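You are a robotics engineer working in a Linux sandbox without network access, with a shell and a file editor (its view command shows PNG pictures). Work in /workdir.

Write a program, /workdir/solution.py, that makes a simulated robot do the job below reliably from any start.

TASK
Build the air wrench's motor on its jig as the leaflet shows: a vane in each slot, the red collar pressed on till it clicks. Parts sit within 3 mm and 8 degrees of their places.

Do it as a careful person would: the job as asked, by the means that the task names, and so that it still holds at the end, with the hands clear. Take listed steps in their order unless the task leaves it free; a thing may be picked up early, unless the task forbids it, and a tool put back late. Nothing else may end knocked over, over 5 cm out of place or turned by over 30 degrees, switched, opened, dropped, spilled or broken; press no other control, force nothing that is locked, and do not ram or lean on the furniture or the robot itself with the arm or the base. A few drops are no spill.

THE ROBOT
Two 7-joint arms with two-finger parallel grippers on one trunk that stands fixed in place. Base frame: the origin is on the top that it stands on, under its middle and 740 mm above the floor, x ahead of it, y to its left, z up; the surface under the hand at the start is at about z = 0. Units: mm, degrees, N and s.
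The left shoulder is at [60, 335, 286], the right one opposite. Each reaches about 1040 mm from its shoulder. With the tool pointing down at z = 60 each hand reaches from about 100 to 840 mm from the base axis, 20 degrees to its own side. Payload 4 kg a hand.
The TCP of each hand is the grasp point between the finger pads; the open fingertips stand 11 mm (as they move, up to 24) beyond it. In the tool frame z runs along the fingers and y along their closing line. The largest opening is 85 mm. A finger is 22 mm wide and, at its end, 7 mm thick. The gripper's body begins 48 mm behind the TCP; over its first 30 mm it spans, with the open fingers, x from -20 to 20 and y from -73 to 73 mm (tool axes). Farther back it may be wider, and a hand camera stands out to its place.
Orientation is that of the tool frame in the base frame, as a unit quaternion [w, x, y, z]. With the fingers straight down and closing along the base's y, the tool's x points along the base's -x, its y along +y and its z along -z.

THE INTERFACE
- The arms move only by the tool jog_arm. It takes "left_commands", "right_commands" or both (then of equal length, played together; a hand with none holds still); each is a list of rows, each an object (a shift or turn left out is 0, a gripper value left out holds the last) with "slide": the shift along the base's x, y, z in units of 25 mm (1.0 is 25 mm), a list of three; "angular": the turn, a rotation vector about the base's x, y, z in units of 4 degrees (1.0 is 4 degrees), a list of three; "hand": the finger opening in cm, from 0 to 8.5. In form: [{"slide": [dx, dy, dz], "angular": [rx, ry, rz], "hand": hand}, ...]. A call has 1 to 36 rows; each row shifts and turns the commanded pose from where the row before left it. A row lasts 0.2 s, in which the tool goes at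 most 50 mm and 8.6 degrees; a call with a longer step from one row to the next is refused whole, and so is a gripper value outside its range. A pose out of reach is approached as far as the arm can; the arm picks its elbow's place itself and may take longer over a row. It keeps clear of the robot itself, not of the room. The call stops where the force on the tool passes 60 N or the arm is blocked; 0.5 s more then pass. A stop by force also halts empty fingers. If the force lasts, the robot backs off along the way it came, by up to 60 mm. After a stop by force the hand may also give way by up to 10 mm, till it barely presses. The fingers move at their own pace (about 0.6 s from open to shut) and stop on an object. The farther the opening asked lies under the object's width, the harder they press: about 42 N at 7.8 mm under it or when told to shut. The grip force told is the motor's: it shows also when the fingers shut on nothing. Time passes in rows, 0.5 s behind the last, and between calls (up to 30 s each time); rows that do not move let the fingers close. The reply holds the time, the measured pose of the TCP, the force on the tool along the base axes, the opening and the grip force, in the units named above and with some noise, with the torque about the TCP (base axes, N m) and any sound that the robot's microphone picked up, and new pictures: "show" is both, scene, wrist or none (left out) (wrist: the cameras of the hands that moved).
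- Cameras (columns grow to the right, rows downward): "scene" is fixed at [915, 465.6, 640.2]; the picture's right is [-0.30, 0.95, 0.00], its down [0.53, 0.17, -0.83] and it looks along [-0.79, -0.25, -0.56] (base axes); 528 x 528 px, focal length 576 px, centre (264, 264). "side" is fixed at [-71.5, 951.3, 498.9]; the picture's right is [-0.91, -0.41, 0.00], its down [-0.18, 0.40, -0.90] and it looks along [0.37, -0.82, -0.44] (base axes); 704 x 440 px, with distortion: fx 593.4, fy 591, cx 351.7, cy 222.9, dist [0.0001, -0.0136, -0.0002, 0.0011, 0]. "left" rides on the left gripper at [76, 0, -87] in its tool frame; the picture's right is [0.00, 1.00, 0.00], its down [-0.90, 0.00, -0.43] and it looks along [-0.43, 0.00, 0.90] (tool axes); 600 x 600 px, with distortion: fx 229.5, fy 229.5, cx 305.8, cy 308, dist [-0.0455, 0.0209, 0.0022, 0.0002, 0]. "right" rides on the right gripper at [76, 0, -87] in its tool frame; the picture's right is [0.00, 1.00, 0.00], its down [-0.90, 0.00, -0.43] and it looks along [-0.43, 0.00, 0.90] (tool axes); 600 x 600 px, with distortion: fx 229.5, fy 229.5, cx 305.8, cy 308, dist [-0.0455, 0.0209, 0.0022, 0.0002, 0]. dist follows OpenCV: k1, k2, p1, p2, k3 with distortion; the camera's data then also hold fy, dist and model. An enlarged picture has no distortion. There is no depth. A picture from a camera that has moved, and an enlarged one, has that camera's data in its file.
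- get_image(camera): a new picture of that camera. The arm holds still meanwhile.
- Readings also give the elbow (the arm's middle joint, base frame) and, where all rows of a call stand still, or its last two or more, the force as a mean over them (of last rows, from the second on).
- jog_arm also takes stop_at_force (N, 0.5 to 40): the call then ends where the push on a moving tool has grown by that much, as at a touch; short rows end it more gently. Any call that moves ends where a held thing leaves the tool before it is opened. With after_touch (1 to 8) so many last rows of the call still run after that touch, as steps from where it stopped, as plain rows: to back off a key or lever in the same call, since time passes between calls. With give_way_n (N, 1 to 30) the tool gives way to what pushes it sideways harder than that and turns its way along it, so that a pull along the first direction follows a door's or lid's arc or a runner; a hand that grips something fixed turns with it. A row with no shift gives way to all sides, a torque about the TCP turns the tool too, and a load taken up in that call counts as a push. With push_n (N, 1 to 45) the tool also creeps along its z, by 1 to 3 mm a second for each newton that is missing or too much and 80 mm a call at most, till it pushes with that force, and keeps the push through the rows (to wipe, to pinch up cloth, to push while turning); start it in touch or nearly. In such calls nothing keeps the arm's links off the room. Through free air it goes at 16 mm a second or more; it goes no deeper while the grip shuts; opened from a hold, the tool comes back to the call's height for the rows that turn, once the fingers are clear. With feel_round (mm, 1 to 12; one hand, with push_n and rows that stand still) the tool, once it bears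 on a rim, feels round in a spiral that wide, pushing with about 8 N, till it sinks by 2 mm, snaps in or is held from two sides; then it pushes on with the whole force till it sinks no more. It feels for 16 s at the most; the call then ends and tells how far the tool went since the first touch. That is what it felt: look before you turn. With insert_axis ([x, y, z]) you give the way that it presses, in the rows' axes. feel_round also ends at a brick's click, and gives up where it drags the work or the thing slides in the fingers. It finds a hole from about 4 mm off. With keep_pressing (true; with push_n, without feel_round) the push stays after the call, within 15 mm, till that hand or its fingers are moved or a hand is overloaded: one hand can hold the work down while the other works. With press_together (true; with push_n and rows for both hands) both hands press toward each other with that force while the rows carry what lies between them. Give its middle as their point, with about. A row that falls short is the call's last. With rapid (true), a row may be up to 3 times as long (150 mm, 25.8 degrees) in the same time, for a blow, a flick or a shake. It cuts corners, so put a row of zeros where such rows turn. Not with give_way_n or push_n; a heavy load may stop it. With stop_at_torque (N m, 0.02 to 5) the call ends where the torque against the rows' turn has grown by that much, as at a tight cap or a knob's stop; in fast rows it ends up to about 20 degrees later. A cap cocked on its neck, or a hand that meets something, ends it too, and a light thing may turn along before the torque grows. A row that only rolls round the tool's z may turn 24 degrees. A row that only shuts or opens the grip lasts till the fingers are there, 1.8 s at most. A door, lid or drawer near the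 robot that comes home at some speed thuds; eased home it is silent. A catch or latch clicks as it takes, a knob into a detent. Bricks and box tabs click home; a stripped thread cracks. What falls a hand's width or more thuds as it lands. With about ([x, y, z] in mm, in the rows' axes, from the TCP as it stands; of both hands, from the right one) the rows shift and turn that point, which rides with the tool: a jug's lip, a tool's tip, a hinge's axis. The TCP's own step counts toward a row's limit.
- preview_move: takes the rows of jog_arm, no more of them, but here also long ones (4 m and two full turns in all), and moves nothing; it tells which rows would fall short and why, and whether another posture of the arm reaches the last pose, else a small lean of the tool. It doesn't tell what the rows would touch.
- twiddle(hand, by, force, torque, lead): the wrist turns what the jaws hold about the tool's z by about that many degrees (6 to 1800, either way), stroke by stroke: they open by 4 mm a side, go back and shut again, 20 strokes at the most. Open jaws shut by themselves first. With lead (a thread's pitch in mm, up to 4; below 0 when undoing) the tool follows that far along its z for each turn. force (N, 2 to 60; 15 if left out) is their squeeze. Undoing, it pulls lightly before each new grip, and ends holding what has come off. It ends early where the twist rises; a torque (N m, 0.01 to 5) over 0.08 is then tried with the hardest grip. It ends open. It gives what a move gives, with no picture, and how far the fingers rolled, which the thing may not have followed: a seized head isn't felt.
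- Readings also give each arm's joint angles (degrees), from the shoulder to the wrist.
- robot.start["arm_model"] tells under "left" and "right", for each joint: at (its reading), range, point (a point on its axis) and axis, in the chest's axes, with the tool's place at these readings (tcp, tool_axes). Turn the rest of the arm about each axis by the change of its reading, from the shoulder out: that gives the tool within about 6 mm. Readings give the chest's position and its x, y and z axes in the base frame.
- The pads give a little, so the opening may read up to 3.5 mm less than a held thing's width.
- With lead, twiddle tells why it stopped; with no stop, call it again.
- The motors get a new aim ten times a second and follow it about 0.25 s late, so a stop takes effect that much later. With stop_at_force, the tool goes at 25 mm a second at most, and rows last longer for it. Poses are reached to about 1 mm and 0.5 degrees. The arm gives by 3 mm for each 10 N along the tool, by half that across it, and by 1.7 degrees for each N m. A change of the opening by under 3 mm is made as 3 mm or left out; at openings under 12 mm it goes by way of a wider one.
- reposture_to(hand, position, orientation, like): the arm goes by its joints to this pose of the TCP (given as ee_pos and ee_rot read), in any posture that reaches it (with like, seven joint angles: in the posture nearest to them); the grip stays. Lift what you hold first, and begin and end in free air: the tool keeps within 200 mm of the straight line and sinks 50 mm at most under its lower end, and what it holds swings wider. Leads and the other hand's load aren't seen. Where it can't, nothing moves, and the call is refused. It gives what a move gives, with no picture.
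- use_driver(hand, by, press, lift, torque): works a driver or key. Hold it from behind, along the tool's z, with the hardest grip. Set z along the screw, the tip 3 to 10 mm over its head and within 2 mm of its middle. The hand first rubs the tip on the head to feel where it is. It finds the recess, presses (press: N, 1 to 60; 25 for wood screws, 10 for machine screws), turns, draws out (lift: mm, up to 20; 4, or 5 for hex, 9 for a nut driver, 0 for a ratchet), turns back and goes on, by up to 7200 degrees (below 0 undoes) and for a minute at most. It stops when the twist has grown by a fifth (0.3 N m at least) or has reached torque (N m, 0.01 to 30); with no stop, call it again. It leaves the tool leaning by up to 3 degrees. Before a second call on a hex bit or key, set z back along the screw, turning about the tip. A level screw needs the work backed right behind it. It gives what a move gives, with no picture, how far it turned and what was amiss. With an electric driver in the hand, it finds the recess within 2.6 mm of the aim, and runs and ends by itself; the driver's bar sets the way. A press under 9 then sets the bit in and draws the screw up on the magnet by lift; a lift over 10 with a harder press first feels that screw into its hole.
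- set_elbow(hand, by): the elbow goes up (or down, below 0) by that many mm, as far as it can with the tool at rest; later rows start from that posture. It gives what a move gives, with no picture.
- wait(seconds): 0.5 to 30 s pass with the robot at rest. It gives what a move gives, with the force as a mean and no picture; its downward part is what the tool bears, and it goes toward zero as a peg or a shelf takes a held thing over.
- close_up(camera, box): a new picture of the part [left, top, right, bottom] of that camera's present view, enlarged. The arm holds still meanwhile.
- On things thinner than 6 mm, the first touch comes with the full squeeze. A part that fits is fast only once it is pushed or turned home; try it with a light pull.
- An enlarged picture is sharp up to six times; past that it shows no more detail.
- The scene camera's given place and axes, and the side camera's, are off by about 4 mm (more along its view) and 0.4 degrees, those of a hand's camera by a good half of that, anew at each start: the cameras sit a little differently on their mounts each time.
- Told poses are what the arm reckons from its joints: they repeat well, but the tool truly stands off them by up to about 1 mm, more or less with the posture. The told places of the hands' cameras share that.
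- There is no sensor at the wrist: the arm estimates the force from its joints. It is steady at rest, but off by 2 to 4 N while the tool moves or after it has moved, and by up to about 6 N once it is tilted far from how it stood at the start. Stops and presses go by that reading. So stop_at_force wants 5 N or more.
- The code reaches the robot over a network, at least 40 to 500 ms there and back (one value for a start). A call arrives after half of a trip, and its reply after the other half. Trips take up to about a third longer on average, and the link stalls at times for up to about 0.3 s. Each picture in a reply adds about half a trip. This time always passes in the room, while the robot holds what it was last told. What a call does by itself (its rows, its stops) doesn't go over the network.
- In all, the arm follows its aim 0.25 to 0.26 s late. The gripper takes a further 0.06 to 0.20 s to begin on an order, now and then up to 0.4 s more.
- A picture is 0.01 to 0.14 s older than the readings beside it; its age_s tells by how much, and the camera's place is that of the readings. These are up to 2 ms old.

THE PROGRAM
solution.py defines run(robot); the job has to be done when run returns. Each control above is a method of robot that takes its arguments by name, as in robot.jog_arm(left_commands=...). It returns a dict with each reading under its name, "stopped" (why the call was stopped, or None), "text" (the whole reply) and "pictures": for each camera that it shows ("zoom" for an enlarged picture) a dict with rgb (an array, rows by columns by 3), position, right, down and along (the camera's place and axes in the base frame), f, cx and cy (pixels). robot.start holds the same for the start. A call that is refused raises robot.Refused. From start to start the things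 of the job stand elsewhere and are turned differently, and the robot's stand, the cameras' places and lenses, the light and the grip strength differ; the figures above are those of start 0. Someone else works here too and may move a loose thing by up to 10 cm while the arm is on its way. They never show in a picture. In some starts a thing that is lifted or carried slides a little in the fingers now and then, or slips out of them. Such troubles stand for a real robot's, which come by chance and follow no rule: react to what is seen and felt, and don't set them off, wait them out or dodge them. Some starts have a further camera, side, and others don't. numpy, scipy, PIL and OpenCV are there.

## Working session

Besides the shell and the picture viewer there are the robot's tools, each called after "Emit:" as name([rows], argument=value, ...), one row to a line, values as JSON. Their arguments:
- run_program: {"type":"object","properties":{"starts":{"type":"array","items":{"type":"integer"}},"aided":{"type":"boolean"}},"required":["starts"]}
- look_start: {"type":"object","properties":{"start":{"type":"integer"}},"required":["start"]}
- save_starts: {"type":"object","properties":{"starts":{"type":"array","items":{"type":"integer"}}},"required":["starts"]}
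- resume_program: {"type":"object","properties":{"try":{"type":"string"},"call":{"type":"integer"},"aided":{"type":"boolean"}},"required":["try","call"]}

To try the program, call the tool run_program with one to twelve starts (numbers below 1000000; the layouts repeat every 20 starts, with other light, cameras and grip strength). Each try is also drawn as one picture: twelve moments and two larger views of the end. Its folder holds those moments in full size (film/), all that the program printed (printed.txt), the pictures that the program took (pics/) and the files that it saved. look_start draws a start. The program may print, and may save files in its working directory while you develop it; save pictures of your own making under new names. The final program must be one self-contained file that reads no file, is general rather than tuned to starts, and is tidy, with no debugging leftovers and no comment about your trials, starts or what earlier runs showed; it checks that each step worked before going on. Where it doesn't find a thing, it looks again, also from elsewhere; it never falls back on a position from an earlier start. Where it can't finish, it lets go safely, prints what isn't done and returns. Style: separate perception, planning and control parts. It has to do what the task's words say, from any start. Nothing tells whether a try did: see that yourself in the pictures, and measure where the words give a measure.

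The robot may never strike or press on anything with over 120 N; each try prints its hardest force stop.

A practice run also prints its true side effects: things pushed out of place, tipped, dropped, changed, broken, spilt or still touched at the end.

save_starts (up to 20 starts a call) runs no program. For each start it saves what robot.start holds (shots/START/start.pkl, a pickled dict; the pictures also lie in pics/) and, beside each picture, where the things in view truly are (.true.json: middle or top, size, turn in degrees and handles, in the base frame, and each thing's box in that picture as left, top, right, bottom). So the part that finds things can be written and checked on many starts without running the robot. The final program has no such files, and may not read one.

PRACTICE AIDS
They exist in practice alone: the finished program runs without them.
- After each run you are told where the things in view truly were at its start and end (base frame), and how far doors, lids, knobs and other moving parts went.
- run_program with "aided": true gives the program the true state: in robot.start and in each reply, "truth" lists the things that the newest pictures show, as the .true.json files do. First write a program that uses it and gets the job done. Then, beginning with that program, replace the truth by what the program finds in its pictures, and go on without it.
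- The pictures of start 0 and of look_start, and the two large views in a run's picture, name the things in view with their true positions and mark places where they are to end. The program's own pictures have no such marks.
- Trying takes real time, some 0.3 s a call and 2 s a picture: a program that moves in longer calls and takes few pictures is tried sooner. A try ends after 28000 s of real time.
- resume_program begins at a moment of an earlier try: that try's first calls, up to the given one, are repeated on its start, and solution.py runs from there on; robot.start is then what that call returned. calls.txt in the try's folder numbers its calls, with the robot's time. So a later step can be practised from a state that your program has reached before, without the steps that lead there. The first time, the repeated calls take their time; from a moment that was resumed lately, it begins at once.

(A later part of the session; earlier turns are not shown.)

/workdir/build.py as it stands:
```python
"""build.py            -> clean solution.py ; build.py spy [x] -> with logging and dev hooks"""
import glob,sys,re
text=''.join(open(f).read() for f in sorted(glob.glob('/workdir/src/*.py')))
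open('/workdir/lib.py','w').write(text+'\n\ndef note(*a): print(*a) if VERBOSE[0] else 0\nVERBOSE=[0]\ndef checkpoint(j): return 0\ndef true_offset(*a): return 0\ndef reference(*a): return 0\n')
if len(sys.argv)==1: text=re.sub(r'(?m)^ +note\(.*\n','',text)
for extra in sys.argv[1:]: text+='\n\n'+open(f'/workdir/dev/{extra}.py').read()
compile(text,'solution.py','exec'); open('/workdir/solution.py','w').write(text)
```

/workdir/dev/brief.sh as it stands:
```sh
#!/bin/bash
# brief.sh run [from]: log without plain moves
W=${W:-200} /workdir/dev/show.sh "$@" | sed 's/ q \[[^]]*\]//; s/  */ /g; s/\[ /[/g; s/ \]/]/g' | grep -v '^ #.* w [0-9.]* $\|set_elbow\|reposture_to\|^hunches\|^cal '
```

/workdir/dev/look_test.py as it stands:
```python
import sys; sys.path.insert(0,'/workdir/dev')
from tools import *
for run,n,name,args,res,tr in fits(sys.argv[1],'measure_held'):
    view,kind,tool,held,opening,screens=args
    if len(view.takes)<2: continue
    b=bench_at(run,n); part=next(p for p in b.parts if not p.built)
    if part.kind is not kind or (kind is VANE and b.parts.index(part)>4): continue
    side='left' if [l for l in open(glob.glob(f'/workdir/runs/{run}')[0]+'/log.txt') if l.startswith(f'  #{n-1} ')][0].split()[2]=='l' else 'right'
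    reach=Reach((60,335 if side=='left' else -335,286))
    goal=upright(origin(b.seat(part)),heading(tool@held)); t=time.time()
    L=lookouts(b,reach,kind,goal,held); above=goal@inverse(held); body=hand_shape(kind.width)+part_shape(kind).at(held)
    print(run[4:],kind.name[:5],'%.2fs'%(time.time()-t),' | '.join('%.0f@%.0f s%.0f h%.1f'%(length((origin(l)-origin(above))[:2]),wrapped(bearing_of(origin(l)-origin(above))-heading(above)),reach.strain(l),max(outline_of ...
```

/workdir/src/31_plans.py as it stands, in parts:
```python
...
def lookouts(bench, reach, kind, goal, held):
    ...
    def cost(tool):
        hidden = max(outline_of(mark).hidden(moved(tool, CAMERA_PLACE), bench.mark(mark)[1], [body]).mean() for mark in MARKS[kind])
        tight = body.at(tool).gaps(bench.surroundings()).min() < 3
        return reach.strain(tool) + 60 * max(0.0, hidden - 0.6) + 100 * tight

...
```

```bash
cd /workdir && sed -i 's/bench.mark(mark)\[1\], \[body\])/bench.mark(mark)[1], [body.at(tool)])/' src/31_plans.py && sed -i 's/\[body\])/[body.at(l)])/' dev/look_test.py && python3 build.py spy && python3 dev/look_test.py '050_start[348]'
```

```text
start3 dowel 0.14s 40@0 s0 h0.0 | 50@0 s0 h0.0 | 28@0 s0 h0.0 | 12@0 s0 h0.1
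start3 bronz 0.17s 62@0 s0 h0.0 | 77@0 s0 h0.0 | 62@40 s0 h0.0 | 78@40 s0 h0.0
start3 rotor 0.10s 40@0 s0 h0.0 | 50@0 s0 h0.0 | 28@0 s0 h0.0 | 12@0 s0 h0.0
start3 cylin 0.20s 62@0 s0 h0.0 | 78@0 s0 h0.0 | 43@0 s0 h0.0 | 19@0 s0 h0.5
start3 vane 0.10s 40@0 s0 h0.0 | 50@0 s0 h0.0 | 28@0 s0 h0.0 | 12@0 s0 h0.0
start3 alloy 0.05s 62@0 s0 h0.0 | 78@0 s0 h0.0 | 43@0 s0 h0.0 | 62@40 s0 h0.0
start3 beari 0.04s 40@0 s0 h0.0 | 50@0 s0 h0.0 | 28@0 s0 h0.0 | 12@0 s0 h0.2
start3 colla 0.04s 40@-0 s0 h0.0 | 50@0 s0 h0.0 | 28@0 s0 h0.0 | 12@0 s0 h0.3
start4 dowel 0.10s 40@0 s0 h0.0 | 50@0 s0 h0.0 | 28@0 s0 h0.0 | 12@0 s0 h0.1
start4 bronz 0.14s 19@0 s4 h0.2 | 62@-40 s4 h0.0 | 43@-40 s3 h0.1 | 77@-40 s4 h0.0
start4 rotor 0.08s 40@0 s0 h0.0 | 50@0 s0 h0.0 | 28@0 s0 h0.0 | 12@0 s0 h0.0
start4 cylin 0.15s 62@-40 s5 h0.0 | 43@-40 s4 h0.2 | 77@-40 s5 h0.0 | 19@0 s6 h0.7
start4 cylin 0.15s 78@-40 s6 h0.0 | 62@-40 s6 h0.0 | 43@-40 s6 h0.2 | 19@-40 s5 h1.0
start4 cylin 0.16s 62@-40 s4 h0.0 | 43@-40 s4 h0.2 | 78@-40 s4 h0.0 | 19@0 s5 h0.7
start4 vane 0.09s 40@0 s0 h0.0 | 50@0 s0 h0.0 | 28@-0 s0 h0.0 | 12@0 s0 h0.0
start4 alloy 0.05s 62@0 s2 h0.0 | 43@0 s1 h0.0 | 77@0 s2 h0.0 | 62@-40 s1 h0.0
start4 beari 0.03s 40@0 s1 h0.0 | 50@0 s1 h0.0 | 28@0 s0 h0.0 | 12@0 s0 h0.2
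start4 colla 0.03s 40@0 s1 h0.0 | 50@0 s1 h0.0 | 28@0 s0 h0.0 | 12@0 s0 h0.0
start8 dowel 0.13s 40@0 s1 h0.0 | 28@0 s1 h0.0 | 50@0 s1 h0.0 | 12@0 s0 h0.1
start8 bronz 0.17s 62@0 s0 h0.0 | 78@0 s0 h0.0 | 43@0 s0 h0.0 | 19@-0 s0 h0.1
start8 rotor 0.10s 40@0 s0 h0.0 | 50@0 s1 h0.0 | 28@0 s0 h0.0 | 12@0 s0 h0.0
start8 cylin 0.19s 62@0 s0 h0.0 | 77@-0 s0 h0.0 | 43@0 s0 h0.0 | 19@0 s0 h0.5
start8 vane 0.10s 40@-0 s1 h0.0 | 50@0 s1 h0.0 | 28@0 s0 h0.0 | 12@0 s0 h0.0
start8 alloy 0.05s 62@0 s0 h0.0 | 78@0 s0 h0.0 | 43@0 s0 h0.0 | 62@40 s0 h0.0
start8 beari 0.03s 40@-0 s0 h0.0 | 50@0 s0 h0.0 | 28@-0 s0 h0.0 | 12@-0 s0 h0.4
start8 colla 0.03s 40@0 s0 h0.0 | 50@0 s0 h0.0 | 28@0 s0 h0.0 | 12@0 s0 h0.0
```

```bash
cd /workdir && ls && wc -l src/*
```

```text
build.py
dev
explore.py
geo.py
lib.py
pics
res.sh
runs
sheet.py
shots
slips.sh
solution.py
src
start0
v
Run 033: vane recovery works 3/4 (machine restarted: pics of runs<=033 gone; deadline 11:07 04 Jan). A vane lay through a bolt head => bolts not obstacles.
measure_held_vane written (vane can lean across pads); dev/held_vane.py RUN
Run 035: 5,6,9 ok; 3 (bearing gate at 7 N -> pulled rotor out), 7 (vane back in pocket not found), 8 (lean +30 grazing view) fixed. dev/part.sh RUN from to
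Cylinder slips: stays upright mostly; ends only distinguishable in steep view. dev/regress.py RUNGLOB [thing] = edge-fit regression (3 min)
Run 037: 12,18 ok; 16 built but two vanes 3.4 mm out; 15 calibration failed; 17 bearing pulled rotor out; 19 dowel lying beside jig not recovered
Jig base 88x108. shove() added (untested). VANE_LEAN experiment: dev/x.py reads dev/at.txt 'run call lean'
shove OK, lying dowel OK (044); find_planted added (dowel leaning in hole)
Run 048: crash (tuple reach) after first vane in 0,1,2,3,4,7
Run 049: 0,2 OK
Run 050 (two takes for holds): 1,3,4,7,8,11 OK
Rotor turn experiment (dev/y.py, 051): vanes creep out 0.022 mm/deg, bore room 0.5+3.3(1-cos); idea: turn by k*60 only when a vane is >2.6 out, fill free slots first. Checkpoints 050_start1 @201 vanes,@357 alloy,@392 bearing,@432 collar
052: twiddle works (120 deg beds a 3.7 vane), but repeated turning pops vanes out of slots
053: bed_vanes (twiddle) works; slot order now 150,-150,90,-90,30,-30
   152 src/10_head.py
   110 src/11_shapes.py
   115 src/20_view.py
   125 src/21_patterns.py
   359 src/22_edges.py
    45 src/23_finding.py
   180 src/24_fallen.py
   119 src/30_room.py
   503 src/31_plans.py
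   276 src/40_arm.py
   262 src/41_scout.py
   355 src/42_job.py
  2601 total
```

```bash
cd /workdir && cat src/42_job.py | head -420
```

```text
# ======================================================================================
# Control: the job
# ======================================================================================

class Job:
    TRIES = 20
    NUDGES = ((0, 0), (0, 0), (0.7, 0), (-0.7, 0), (0, 0.7), (0, -0.7))    # in the tool's x and y, after each miss
    PAST_GATE = 4.5
    LEEWAY = 1.8          # how far from its seat a part may end
    PRESSING_FORCE = 50.0
    SHAFT_GAP = 15.5      # the opening with which the fingers press beside the shaft

    def __init__(self, robot):
        self.crew = Crew(robot)
        self.bench, self.scout = self.crew.bench, Scout(self.crew)
        # What went wrong with the present part: bad tool poses, counts of mishaps, and where it was lost.
        self.shunned, self.misses, self.last_seen = [], Counter(), None

    def do(self):
        self.scout.survey()
        for part in self.bench.parts:
            self.build_in(part)

    def build_in(self, part):
        self.shunned, self.misses = [], Counter()
        for arm in self.crew.arms.values():
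            arm.clicked = False
        for _ in range(self.TRIES):
            note("==", part.kind.name, part.angle, checkpoint(self))
            try:
                if part.pose is None:
                    self.find(part)
                if not part.inserted:
                    self.bring(part)
                if part.inserted:
                    self.secure(self.crew.arms[self.crew.busy], part)
                    part.built = True
                    return
            except Setback as setback:
                print(f"{part.kind.name}: {setback}")
                note("SETBACK", setback)
                self.take_stock(part)
        raise Unfinished(f"the {part.kind.name} won't go in")

    def lose(self, part, where):
        part.pose, part.inserted, self.last_seen = None, False, where
        self.misses["lost"] += 1

    def find(self, part):
        """Looks for a part that is lost. A push fit may turn out to be started in its seat."""
        self.scout.search(origin(self.last_seen), fell=self.misses["slip"] > 0 or self.misses["lost"] > 1)
        if part.kind is CYLINDER and part.fallen and part.pose[:3, 2] @ self.last_seen[:3, 2] < 0:
            part.pose = CYLINDER.turned_over(part.pose)    # its ends look alike from the side
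        part.inserted = (part.kind.pressed and not part.fallen and self.bench.off_seat(part, part.pose) < 2.5
                         and part.pose[2, 3] < mouth_of(part.kind) - 2)

    def take_stock(self, part):
        """After a setback: if the part has left the fingers, makes out where to look for it first."""
        arm = self.crew.holder()
        if arm is None or arm.grips(arm.load_width):
            return
        where, arm.load = arm.pose @ arm.held, None
        self.misses["slip"] += 1
        if self.bench.off_seat(part, where) < 5 and not part.kind.pressed:
            part.pose, part.inserted = where, True
        elif part.fallen or apart(where, part.pose) > 30:
            self.lose(part, where)
        arm.grip(arm.load_width + RELEASE_GAP)

    @contextmanager
    def making_for(self, arm, tool):
        """If the moves in this block don't get through, the tool pose isn't planned for again."""
        try:
            yield
        except Setback:
            if arm.load is None or arm.grips(arm.load_width):
                self.shunned.append((arm.side, tool))
            raise

    def planner(self, part, arm=None):
        reaches = self.crew.reaches if arm is None else {arm.side: arm.reach}
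        return Planner(self.bench, part, reaches, self.crew.busy, self.shunned)

    def plan_onward(self, arm, to_motor):
        """The best way on for the part as it sits in the fingers, or None."""
        return self.planner(arm.load, arm).from_hand(Grasp(arm.pose @ arm.held, arm.held, arm.load_width), to_motor)

    def bring(self, part):
        """Takes the part into the motor or, if it can't go there as it is held, to where it can be taken better."""
        arm = self.crew.holder() or self.take(part)
        ready = part.kind is DOWEL or (not part.fallen and self.misses["gate"] < 3)
        plan = self.plan_onward(arm, to_motor=True) if ready else None
        if plan is None:
            self.put_down(arm)
            self.misses["gate"] = 0
        else:
            self.insert(arm, plan)

    def secure(self, arm, part):
        """Presses the part home if it is a push fit, and makes sure that it sits as it should."""
        there = not part.kind.pressed or self.press_home(arm, part)
        pose = self.scout.check_seat(arm, part, fell=self.misses["slip"] > 0) if there else None
        if pose is None:
            self.lose(part, self.bench.seat(part))
            raise Setback("it isn't in the motor")
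        part.pose = pose
        leeway = self.LEEWAY * (1 if part.kind.period == 360 else 2)    # a small part's distance is seen less well
        if pose[2, 3] > part.kind.seat + leeway or tilt_of(pose) > 3:
            part.inserted, part.pose = False, upright(origin(pose), heading(pose))
            raise Setback("it stands proud")
        if part.kind is VANE and self.bench.off_seat(part, pose) > self.LEEWAY and self.misses["bedding"] < 2:
            self.misses["bedding"] += 1
            self.bed_vanes(arm)

    def bed_vanes(self, arm):
        """If a vane stands too far out of its slot, turns the rotor by its shaft till the bore has pushed it in."""
        by = bedding_turn(self.scout.check_vanes(arm))
        if not by:
            return
        tool = pressing_pose(self.bench, self.bench.part(ROTOR), ROTOR.width, arm.reach, arm.aim)
        tool = raised(tool, DOWEL.top + 1.5 - ROTOR.top)
        self.crew.travel(arm, raised(tool, 20), ROTOR.width + RELEASE_GAP)
        tool[:2, 3] = self.scout.sight(arm, "shaft")[:2, 3]
        arm.glide(raised(tool, 9))
        turned = arm.twiddle(by) if arm.feel_along(straight(arm.aim, tool, 2)) else 0.0
        if abs(wrapped(turned, ROTOR.period)) >= 6:    # it has stuck between two slots
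            turned += arm.twiddle(-np.fmod(turned, ROTOR.period))
        note("bedded", by, turned)
        self.bench.turn_rotor(ROTOR.period * round(turned / ROTOR.period))
        arm.rise(TRAVEL_HEIGHT)
        self.scout.check_vanes(arm)

    def take(self, part):
        """Picks the part up, if possible so that it can go straight into the motor. Gives the arm that has it."""
        plan = self.planner(part).from_bench() if self.misses["grasp"] < 3 else None
        if plan is None:
            self.shunned, self.misses["grasp"] = [], 0
            self.shove(part)
            raise Setback("there is no way to take it")
        note("plan", plan.side, round(plan.cost, 1), "lean", round(180 - tilt_of(plan.grasp.tool)), round(180 - tilt_of(plan.place)), "width", plan.grasp.width, plan.opening, "goal", origin(plan.goal), round(tilt_of(plan.goal)))
        arm, grasp = self.crew.use(plan.side), plan.grasp
        with self.making_for(arm, grasp.tool):
            self.crew.travel(arm, hover_over(part.kind, grasp, plan.opening), plan.opening)
            lift = straight(arm.aim, raised(grasp.tool, TRAVEL_HEIGHT + 5), 35)
            if not (self.crew.could_carry(arm, part, plan) if part.fallen else arm.can_follow(lift)):
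                raise Setback("the arm couldn't carry it from there")
        if not part.fallen:
            pose = self.scout.confirm(arm, part)
            if pose is None:
                self.lose(part, part.pose)
                raise Setback("it isn't where it was")
            if angle_between(pose, part.pose) > 12:
                part.pose = pose
                raise Setback("it is turned another way")
            grasp = replace(grasp, pose=pose)
        part.pose = grasp.pose
        with self.making_for(arm, grasp.tool):
            self.close_on(arm, part, grasp, plan.opening)
        arm.load, arm.held, arm.load_width = part, grasp.held.copy(), grasp.width
        arm.held[[0, 2], 3] = (inverse(arm.pose) @ part.pose)[[0, 2], 3]
        note("ref", reference(self, arm))
        arm.rise(arm.shape().at(arm.aim).bottom + 20)
        return arm

    def shove(self, part):
        """Pushes a fallen part to where there is more room around it. It has to be looked for afterwards."""
        push = self.planner(part).shove() if part.fallen else None
        self.lose(part, part.pose)
        if push is not None:
            side, start, end = push
            note("shove", side, origin(start), origin(end))
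            arm = self.crew.use(side)
            self.crew.travel(arm, raised(start, 25), 0)
            arm.feel_along(straight(arm.aim, start, 3) + straight(start, end, 5))
            self.last_seen = shift(*(origin(arm.pose) - origin(start))[:2]) @ self.last_seen
            arm.rise(TRAVEL_HEIGHT)

    def close_on(self, arm, part, grasp, opening):
        """Comes down around the part and shuts the fingers. For a thin one they first feel for what it lies on."""
        tool, thin = grasp.tool, part.fallen and part.kind in (DOWEL, VANE)
        advance = gripper_shape(opening).at(tool).bottom - gripper_shape(grasp.width).at(tool).bottom    # as they shut
        near, lowest = raised(tool, 3), raised(tool, -(advance + 2.5) * thin)
        self.misses["grasp"] += 1
        arm.glide(raised(hover_over(part.kind, grasp, opening), 6 - HOVER))
        touched = not arm.feel_along(straight(arm.aim, near, 4) + straight(near, lowest, 1))
        if touched or thin:
            note("touch", touched, "at", arm.pose[2, 3] - tool[2, 3], "advance", advance)
            if arm.pose[2, 3] > tool[2, 3] + 1.5:
                self.lose(part, part.pose)
                raise Setback("the fingers met something on their way down")
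            arm.jog([raised(arm.pose, advance + 0.3)])
        arm.grip(0)
        if not arm.grips(grasp.width):
            arm.grip(opening)
            self.lose(part, part.pose)
            raise Setback("the fingers didn't close on it")
        self.misses["grasp"] = 0

    def put_down(self, arm):
        """Puts the part on a free spot of the bench, upright if possible, to be taken anew."""
        part, plan = arm.load, self.plan_onward(arm, to_motor=False)
        if plan is None:
            raise Unfinished(f"there is no place to put the {part.kind.name} down")
        note("put down", origin(plan.goal), round(tilt_of(plan.goal)), "lean", round(180 - tilt_of(plan.place)))
        with self.making_for(arm, plan.place):
            self.crew.travel(arm, raised(plan.place, 14))
        self.lower(arm, raised(plan.goal, -5))
        note("lowered", origin(arm.pose @ arm.held), origin(plan.goal))
        if part.kind.period == 360 and abs(tilt_of(plan.goal) - 90) < 3 and tilt_of(plan.place) < 160:
            self.regrip(arm, plan.goal)
            return
        self.let_go(arm, upright(origin(plan.goal), heading(plan.goal)))
        if tilt_of(plan.goal) > 3:
            self.lose(part, plan.goal)

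    def regrip(self, arm, pose):
        """Takes a new, upright hold of a round part that rests on its rim. The fingers keep it from rolling away."""
        part, arm.load = arm.load, None
        tool = pointing_down(part.kind.middle(pose) + [0, 0, tip_reach(arm.load_width) - 4], heading(arm.aim))
        self.lose(part, pose)
        arm.grip(arm.load_width + 6)
        arm.glide(tool, 4)
        arm.grip(0)
        part.pose, arm.load, arm.held = pose, part, inverse(tool) @ pose

    def insert(self, arm, plan):
        """Takes the part in the fingers down into the motor and lets it go."""
        part, kind = arm.load, arm.load.kind
        tool = lookouts(self.bench, arm.reach, kind, plan.goal, arm.held)[self.misses["look"] % 4]
        self.misses["look"] += 1
        with self.making_for(arm, plan.place):
            self.crew.travel(arm, raised(tool, 16))
            from_above = self.scout.view_of_load(arm)
            arm.glide(tool)
        self.scout.check_hold(arm, [from_above])
        plan = self.plan_onward(arm, to_motor=True)
        if plan is None:
            raise Setback("it has slid too far in the fingers")
        goal = plan.goal
        way = gates(self.bench, part, goal, {mark: self.scout.sight(arm, mark) for mark in MARKS[kind]})
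        self.misses["look"] -= 1
        arm.glide(raised(way[0], (arm.aim @ arm.held)[2, 3] - way[0][2, 3]) @ inverse(arm.held), 20)
        for number, gate in enumerate(way):
            self.pass_gate(arm, number, gate, goal[2, 3])
        last = raised(way[-1], goal[2, 3] - way[-1][2, 3])
        if not kind.pressed:
            self.set_down(arm, last, 1.5 if goal[2, 3] < kind.seat + 1 else 0.0)
        note("lowered", origin(arm.pose @ arm.held), origin(last))
        self.let_go(arm, last)
        part.inserted = True

    def lower(self, arm, pose, force=Arm.TOUCH):
        """Takes the part in the fingers down to this pose, unless that needs more than the force."""
        tool = pose @ inverse(arm.held)
        if arm.aim[2, 3] > tool[2, 3] + 0.3:
            sideways = length((origin(tool) - origin(arm.aim))[:2])
            near = blend(tool, arm.aim, min(1.0, 3.0 / apart(tool, arm.aim)))
            arm.feel_along(straight(arm.aim, near, 1.5 if sideways > 1.5 else 4) + straight(near, tool, 0.8), force)

    def pass_gate(self, arm, name, gate, lowest):
        """Takes the part through one narrow place, and makes sure that it is through."""
        nudge = self.NUDGES[self.misses[name] % len(self.NUDGES)]
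        gate = shift(*(nudge[0] * direction(heading(arm.aim) + 180) + nudge[1] * direction(heading(arm.aim) + 90))) @ gate
        kind, above, below = arm.load.kind, (arm.aim @ arm.held)[2, 3] - gate[2, 3], gate[2, 3] - lowest
        # It lines up early, for the dowel is loose in its hole and easiest to set upright from high up.
        for height in [above - 8] * int(above > 13) + [2]:
            self.lower(arm, raised(gate, height))
        # What goes on the shaft gets its whole push before it is judged: drawn back, it might take the rotor along.
        pushes = [(self.PAST_GATE, 1.8, Arm.TOUCH)] * int(self.PAST_GATE <= below and kind not in (BEARING, COLLAR))
        crosswise = kind is DOWEL and tilt_of(arm.held) < 155    # a push would squeeze it out of the fingertips
        for depth, enough, force in pushes + [(below, 1.0, 2 * Arm.TOUCH)] * (kind.pressed and not crosswise):
            self.lower(arm, raised(gate, -depth), force)
            if self.highest_edge(arm) > gate[2, 3] - enough:
                self.misses.update([name, "gate"])
                self.draw_out(arm)
                raise Setback("it didn't go in")

    def highest_edge(self, arm):
        """The height of the held part's underside. A wide one swings in the fingers before anything is felt."""
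        if arm.load.kind.period != 360 and not arm.load.fallen:
            return (arm.pose @ arm.held)[2, 3]
        pose = self.scout.check_hold(arm)
        return pose[2, 3] + min(PIN_OFFSET, arm.load.kind.width / 2) * np.sin(np.radians(tilt_of(pose)))

    def set_down(self, arm, pose, beyond):
        """Lowers the part to this pose, or up to beyond it till it touches."""
        self.lower(arm, raised(pose, -beyond))
        if self.highest_edge(arm) > pose[2, 3] + 1.5:
            arm.feel_round()
            note("felt", origin(arm.pose @ arm.held), origin(pose))
            if self.highest_edge(arm) > pose[2, 3] + 1.5:
                self.misses["gate"] += 1
                self.draw_out(arm)
                raise Setback("it sticks on its way down")

    def let_go(self, arm, pose):
        arm.load.pose, arm.load = pose, None
        arm.grip(arm.load_width + RELEASE_GAP)
        arm.rise(TRAVEL_HEIGHT)

    def draw_out(self, arm):
        """Sets the part upright and lifts it clear."""
        pose = arm.aim @ arm.held
        level = upright(origin(pose) + [0, 0, 3], heading(pose))
        arm.follow(straight(arm.aim, level @ inverse(arm.held), 1))
        arm.rise(TRAVEL_HEIGHT - 6)

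    def press_home(self, arm, part):
        """Presses a part down to its seat with the fingertips. Tells whether they found it started there."""
        kind = part.kind
        opening = 0.0 if kind is DOWEL else self.SHAFT_GAP
        home = pressing_pose(self.bench, part, opening, arm.reach, arm.aim @ turn(z=70 * self.misses["press"]))
        self.crew.travel(arm, raised(home, TRAVEL_HEIGHT - kind.top), opening)
        if kind is not DOWEL:
            home[:2, 3] = self.scout.sight(arm, "shaft")[:2, 3]
        arm.glide(raised(home, TRAVEL_HEIGHT - 4 - kind.top))
        touched = not arm.feel_along(straight(arm.aim, raised(home, -3), 1.5))
        note("touch", arm.pose[2, 3] - home[2, 3])
        started = touched and kind.seat + arm.pose[2, 3] - home[2, 3] < mouth_of(kind) - 0.7
        lowest = home[2, 3] - 3
        proud = arm.press(self.PRESSING_FORCE, lowest, lowest if kind is COLLAR else home[2, 3] + 1) - home[2, 3] if started else -3
        note("pressed", proud, arm.clicked)
        arm.rise(TRAVEL_HEIGHT)
        if proud > self.LEEWAY or (kind is COLLAR and started and not arm.clicked):
            self.misses["press"] += 1
            raise Setback("it isn't home yet")
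        return proud > -3

    def clear(self):
        """Takes the hands away, after putting down what they still hold."""
        arm = self.crew.holder()
        if arm is not None:
            try:
                self.put_down(arm)
            except (Setback, Unfinished) as reason:
                print(f"Setting it down where it is: {reason}.")
        if arm is not None and arm.load is not None:
            arm.feel_along(straight(arm.aim, raised(arm.aim, -arm.shape().at(arm.aim).bottom), 4))
            self.let_go(arm, arm.pose @ arm.held)
        for arm in self.crew.arms.values():
            if not arm.parked:
                self.crew.park(arm)


def run(robot):
    job = Job(robot)
    for step in (job.do, job.clear):
        try:
            step()
        except (Unfinished, Setback, robot.Refused) as reason:
            print(f"Stopped: {reason}.")
    left = [part.kind.name for part in job.bench.parts if not part.built]
    print("Not built in: " + ", ".join(left) + "." if left else "The motor is built.")
```

```bash
cd /workdir && python3 build.py spy && cat dev/b.sh && cat dev/spy.py | head -90
```

```text
#!/bin/bash
# b.sh RUN [from]: shortest log
/workdir/dev/brief.sh "$@" | grep -v '^mark\|^ref\|^ #' | sed 's/ cpu \([0-9]*\).*/ cpu \1/' | cut -c1-${W:-170}
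import os as _os, json as _json, pickle as _pickle, glob as _glob, time as _time
np.set_printoptions(precision=2, suppress=True, linewidth=200)
_LOG = open("log.txt", "a")
def say(*a):
    print(*[round(float(x), 2) if isinstance(x, (float, np.floating)) else x for x in a], file=_LOG, flush=True)
note = say
_SPY = [None]
def checkpoint(job):
    spy = _SPY[0]
    state = dict(fixtures=job.bench.fixtures, parts=[(p.pose, p.angle, p.built, p.inserted) for p in job.bench.parts], busy=job.crew.busy, last_seen=job.last_seen, misses=job.misses,
                 start={k: v for k, v in spy.start.items() if k != "truth"}, arms={})
    for side, arm in job.crew.arms.items():
        d = {k: v for k, v in arm.__dict__.items() if k not in ("robot", "camera", "reach", "load")}
        state["arms"][side] = (d, None if arm.load is None else job.bench.parts.index(arm.load), arm.camera.correction, arm.camera.latest.mat)
    if spy.saved_start: state["start"] = spy.saved_start
    else:
        import os; _pickle.dump(state["start"], open("start.pkl", "wb")); state["start"] = spy.saved_start = os.path.abspath("start.pkl")
    _pickle.dump(state, open(f"state_{spy.n:04d}.pkl", "wb"))
    jig = job.bench.jig
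    near = " ".join("%s(%.0f,%.0f,%.0f y%.0f t%.0f)" % (t['name'].split()[-1][:3] if 'plate' not in t['name'] else t['name'][:3], *moved(inverse(jig), t['centre']), wrapped(t['yaw'] + 90 - heading(jig)), t['tilt']) for t in getattr(spy, "last_truth", []) if np.hypot(*(np.array(t['centre']) - origin(jig))[:2]) < 40)
    return f"@{spy.n} cpu {_time.process_time():.0f} {near}"
def revive(robot, folder, call):
    state = _pickle.load(open(_glob.glob(f"/workdir/runs/{folder}*")[0] + f"/state_{call:04d}.pkl", "rb"))
    robot.start = _pickle.load(open(state["start"], "rb")); robot.n = call; robot.saved_start = state["start"]
    job = Job(robot); job.bench.fixtures = state["fixtures"]; job.crew.busy = state["busy"]; job.last_seen = state["last_seen"]; job.old_misses = state.get("misses")
    for p, s in zip(job.bench.parts, state["parts"]): p.pose, a, p.built, p.inserted = (*s, s[2])[:4]; p.angle = p.angle if a is None else a
    for side, (d, load, correction, mat) in state["arms"].items():
        arm = job.crew.arms[side]; arm.__dict__.update(d); arm.load = None if load is None else job.bench.parts[load]
        arm.camera.correction = correction; arm.camera.latest.mat = mat
    return job
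class Spy:
    def __init__(self, robot):
        self._r, self.start, self.n, self.saved_start = robot, robot.start, 0, None
        self.Refused = robot.Refused
        self.note(robot.start); _SPY[0] = self
    def note(self, reply):
        if reply.get("truth"):
            self.last_truth = reply["truth"]["things"] if isinstance(reply["truth"], dict) else reply["truth"]
    def __getattr__(self, name):
        def call(**kw):
            try: reply = getattr(self._r, name)(**kw)
            except self.Refused as e: say("  REFUSED", name, e); raise
            self.n += 1
            self.note(reply)
            for cam, p in (reply.get("pictures") or {}).items(): p["file"] = _os.path.abspath(max(_glob.glob(f"pics/*_{cam}.png"), key=lambda f: int(f[5:].split("_")[0])))
            side = "left" if "left_commands" in kw else "right"
            if name == "jog_arm":
                rows = kw[f"{side}_commands"]
                extra = [l for l in reply["text"].split("\n") if not l.startswith(("stopped", "left_", "right_", "t:", "chest", "left joints", "right joints"))]
                say(f"  #{self.n} t{reply['t']} {side[0]} n{len(rows)}", {k: v for k, v in kw.items() if "commands" not in k} or "", rows[0].get("hand", ""),
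                    reply[f"{side}_ee_pos"], "F", reply[f"{side}_wrist_force"], "g", reply[f"{side}_grasp_force"], "w", reply[f"{side}_gripper_width"],
                    "q", np.round(reply[f"{side}_joint angles"]).astype(int).tolist(), (reply["stopped"] or "").replace("the force on the tool changed by as much as was asked; the commanded pose now lies on the row's line, as far along as the tool got","TOUCH"), extra or "")
            elif name == "preview_move":
                say(f"  #{self.n} preview", reply["text"][:300]) if "fall short" in reply["text"] else 0
            elif "hand" in kw:
                h=kw["hand"]; say(f"  #{self.n} t{reply['t']} {name}", kw.get("by",""), reply[f"{h}_ee_pos"], "q", np.round(reply[f"{h}_joint angles"]).astype(int).tolist(), reply["stopped"] or "")
            else:
                say(f"  #{self.n} {name}", sorted(_glob.glob("pics/*.png"))[-1:])
            return reply
        return call
_plain_run = run
def run(robot):
    _plain_run(Spy(robot))

def true_offset(kind, pose, tool):
    """true middle minus measured middle, in tool axes, and the true tilt"""
    middle = origin(pose @ shift(z=kind.height / 2))
    found = [t for t in getattr(_SPY[0], "last_truth", []) if kind.name.split()[0] in t["name"] and not (kind is ROTOR and "bearing" in t["name"])]
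    if not found: return None
    t = min(found, key=lambda t: length(t["centre"] - middle))
    return np.round((t["centre"] - middle) @ tool[:3, :3], 1).tolist(), t["tilt"]


def reference(job, arm):
    kind = arm.load.kind
    return None
    middle, radius = part_shape(kind).at(arm.pose @ arm.held).ball
    held, fit = measure_held(arm.camera.close(middle, min(2 * radius + 25, 100)), kind, arm.pose, arm.held, arm.opening)
    return origin(held) - origin(arm.held), rotation_vector(held @ inverse(arm.held)), round(float(fit), 2)

_view_init = View.__init__
def _init(self, picture, correction, mat=None):
    _view_init(self, picture, correction, mat); self.source = (picture.get("file"), correction, self.mat)
View.__init__ = _init
def _plain(x):
    if isinstance(x, View): return ("view", *x.source, [("view", *t.source) for t in x.takes[1:]])
    if isinstance(x, Kind): return ("kind", x.name)
    if isinstance(x, Shape): return ("shape", x.frames, x.halves, x.rounds)
    if isinstance(x, Hunch): return ("hunch", _plain(x.thing), x.pose, x.score)
    if isinstance(x, Evidence): return ('evidence', _plain(x.view), _plain(x.kind), [(_plain(s), c) for s, c in x.scenery], len(x.votes))
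```

Emit:
run_program(starts=[15,17], aided=true)

```text
start 15: the program ran to its end; ended at 679 s after 502 calls; force stops 0; side effects: none; picture: runs/054_start15/film.png
truly, at the start (base frame, mm): long dowel middle [315.0, 160.0, 54.0], turned -90.0 degrees; bronze end plate middle [113.0, -119.0, 8.0], turned -99.0 degrees; slotted rotor middle [132.0, 124.0, 40.0], turned 91.0 degrees; motor cylinder middle [225.0, 207.0, 24.0], turned 35.0 degrees; fibre vane middle [200.0, -110.0, 30.0], turned -90.0 degrees; fibre vane middle [200.0, -140.0, 30.0], turned -90.0 degrees; fibre vane middle [200.0, -170.0, 30.0], turned -90.0 degrees; fibre vane middle [200.0, -200.0, 30.0], turned -90.0 degrees; fibre vane middle [200.0, -230.0, 30.0], turned -90.0 degrees; fibre vane middle [200.0, -260.0, 30.0], turned -90.0 degrees; alloy end plate middle [296.0, -208.0, 6.0], turned -114.0 degrees; rotor bearing middle [258.0, -356.0, 4.0], turned -148.0 degrees; snap collar middle [376.0, -297.0, 5.0], turned -23.0 degrees; leaflet middle [475.0, 137.0, 133.0], turned -84.0 degrees; tool oil tin middle [607.0, -550.0, 55.0], turned -76.0 degrees
truly, at the end (base frame, mm): long dowel middle [268.0, 11.0, 60.0], turned -89.0 degrees; bronze end plate middle [245.0, 10.0, 38.0], turned -90.0 degrees; slotted rotor middle [245.0, 11.0, 73.0], turned 91.0 degrees; motor cylinder middle [246.0, 10.0, 66.0], turned -89.0 degrees; fibre vane middle [235.0, 16.0, 67.0], turned -30.0 degrees; fibre vane middle [234.0, 4.0, 67.0], turned -150.0 degrees; fibre vane middle [245.0, 22.0, 67.0], turned -91.0 degrees; fibre vane middle [245.0, -2.0, 67.0], turned -89.0 degrees; fibre vane middle [255.0, 16.0, 67.0], turned 29.0 degrees; fibre vane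 middle [255.0, 5.0, 67.0], turned -29.0 degrees; alloy end plate middle [246.0, 11.0, 95.0], turned -90.0 degrees; rotor bearing middle [245.0, 11.0, 97.0], turned -88.0 degrees; snap collar middle [245.0, 11.0, 106.0], turned -22.0 degrees
alloy end plate: it slipped out of the fingers
bearing: there is no way to take it
The motor is built.

start 17: the program ran to its end; ended at 643 s after 459 calls; force stops 0; side effects: none; picture: runs/054_start17/film.png
truly, at the start (base frame, mm): long dowel middle [315.0, 160.0, 54.0], turned -90.0 degrees; bronze end plate middle [350.0, 33.0, 8.0], turned 54.0 degrees; slotted rotor middle [288.0, 327.0, 40.0], turned -33.0 degrees; motor cylinder middle [114.0, 149.0, 24.0], turned -59.0 degrees; fibre vane middle [200.0, -110.0, 30.0], turned -90.0 degrees; fibre vane middle [200.0, -140.0, 30.0], turned -90.0 degrees; fibre vane middle [200.0, -170.0, 30.0], turned -90.0 degrees; fibre vane middle [200.0, -200.0, 30.0], turned -90.0 degrees; fibre vane middle [200.0, -230.0, 30.0], turned -90.0 degrees; fibre vane middle [200.0, -260.0, 30.0], turned -90.0 degrees; alloy end plate middle [104.0, 14.0, 6.0], turned 12.0 degrees; rotor bearing middle [152.0, -56.0, 4.0], turned 61.0 degrees; snap collar middle [254.0, -95.0, 5.0], turned -91.0 degrees; leaflet middle [511.0, 58.0, 133.0], turned -90.0 degrees; tool oil tin middle [607.0, -550.0, 55.0], turned -76.0 degrees
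truly, at the end (base frame, mm): long dowel middle [268.0, 10.0, 60.0], turned -88.0 degrees; bronze end plate middle [245.0, 10.0, 38.0], turned -90.0 degrees; slotted rotor middle [245.0, 9.0, 73.0], turned -31.0 degrees; motor cylinder middle [245.0, 10.0, 66.0], turned -91.0 degrees; fibre vane middle [235.0, 15.0, 67.0], turned -30.0 degrees; fibre vane middle [235.0, 4.0, 67.0], turned -151.0 degrees; fibre vane middle [245.0, 21.0, 67.0], turned -91.0 degrees; fibre vane middle [244.0, -2.0, 67.0], turned -91.0 degrees; fibre vane middle [255.0, 15.0, 67.0], turned 30.0 degrees; fibre vane middle [254.0, 4.0, 67.0], turned -31.0 degrees; alloy end plate middle [245.0, 9.0, 95.0], turned -91.0 degrees; rotor bearing middle [245.0, 9.0, 97.0], turned 60.0 degrees; snap collar middle [245.0, 9.0, 106.0], turned -60.0 degrees
vane: it didn't go in
The motor is built.
```

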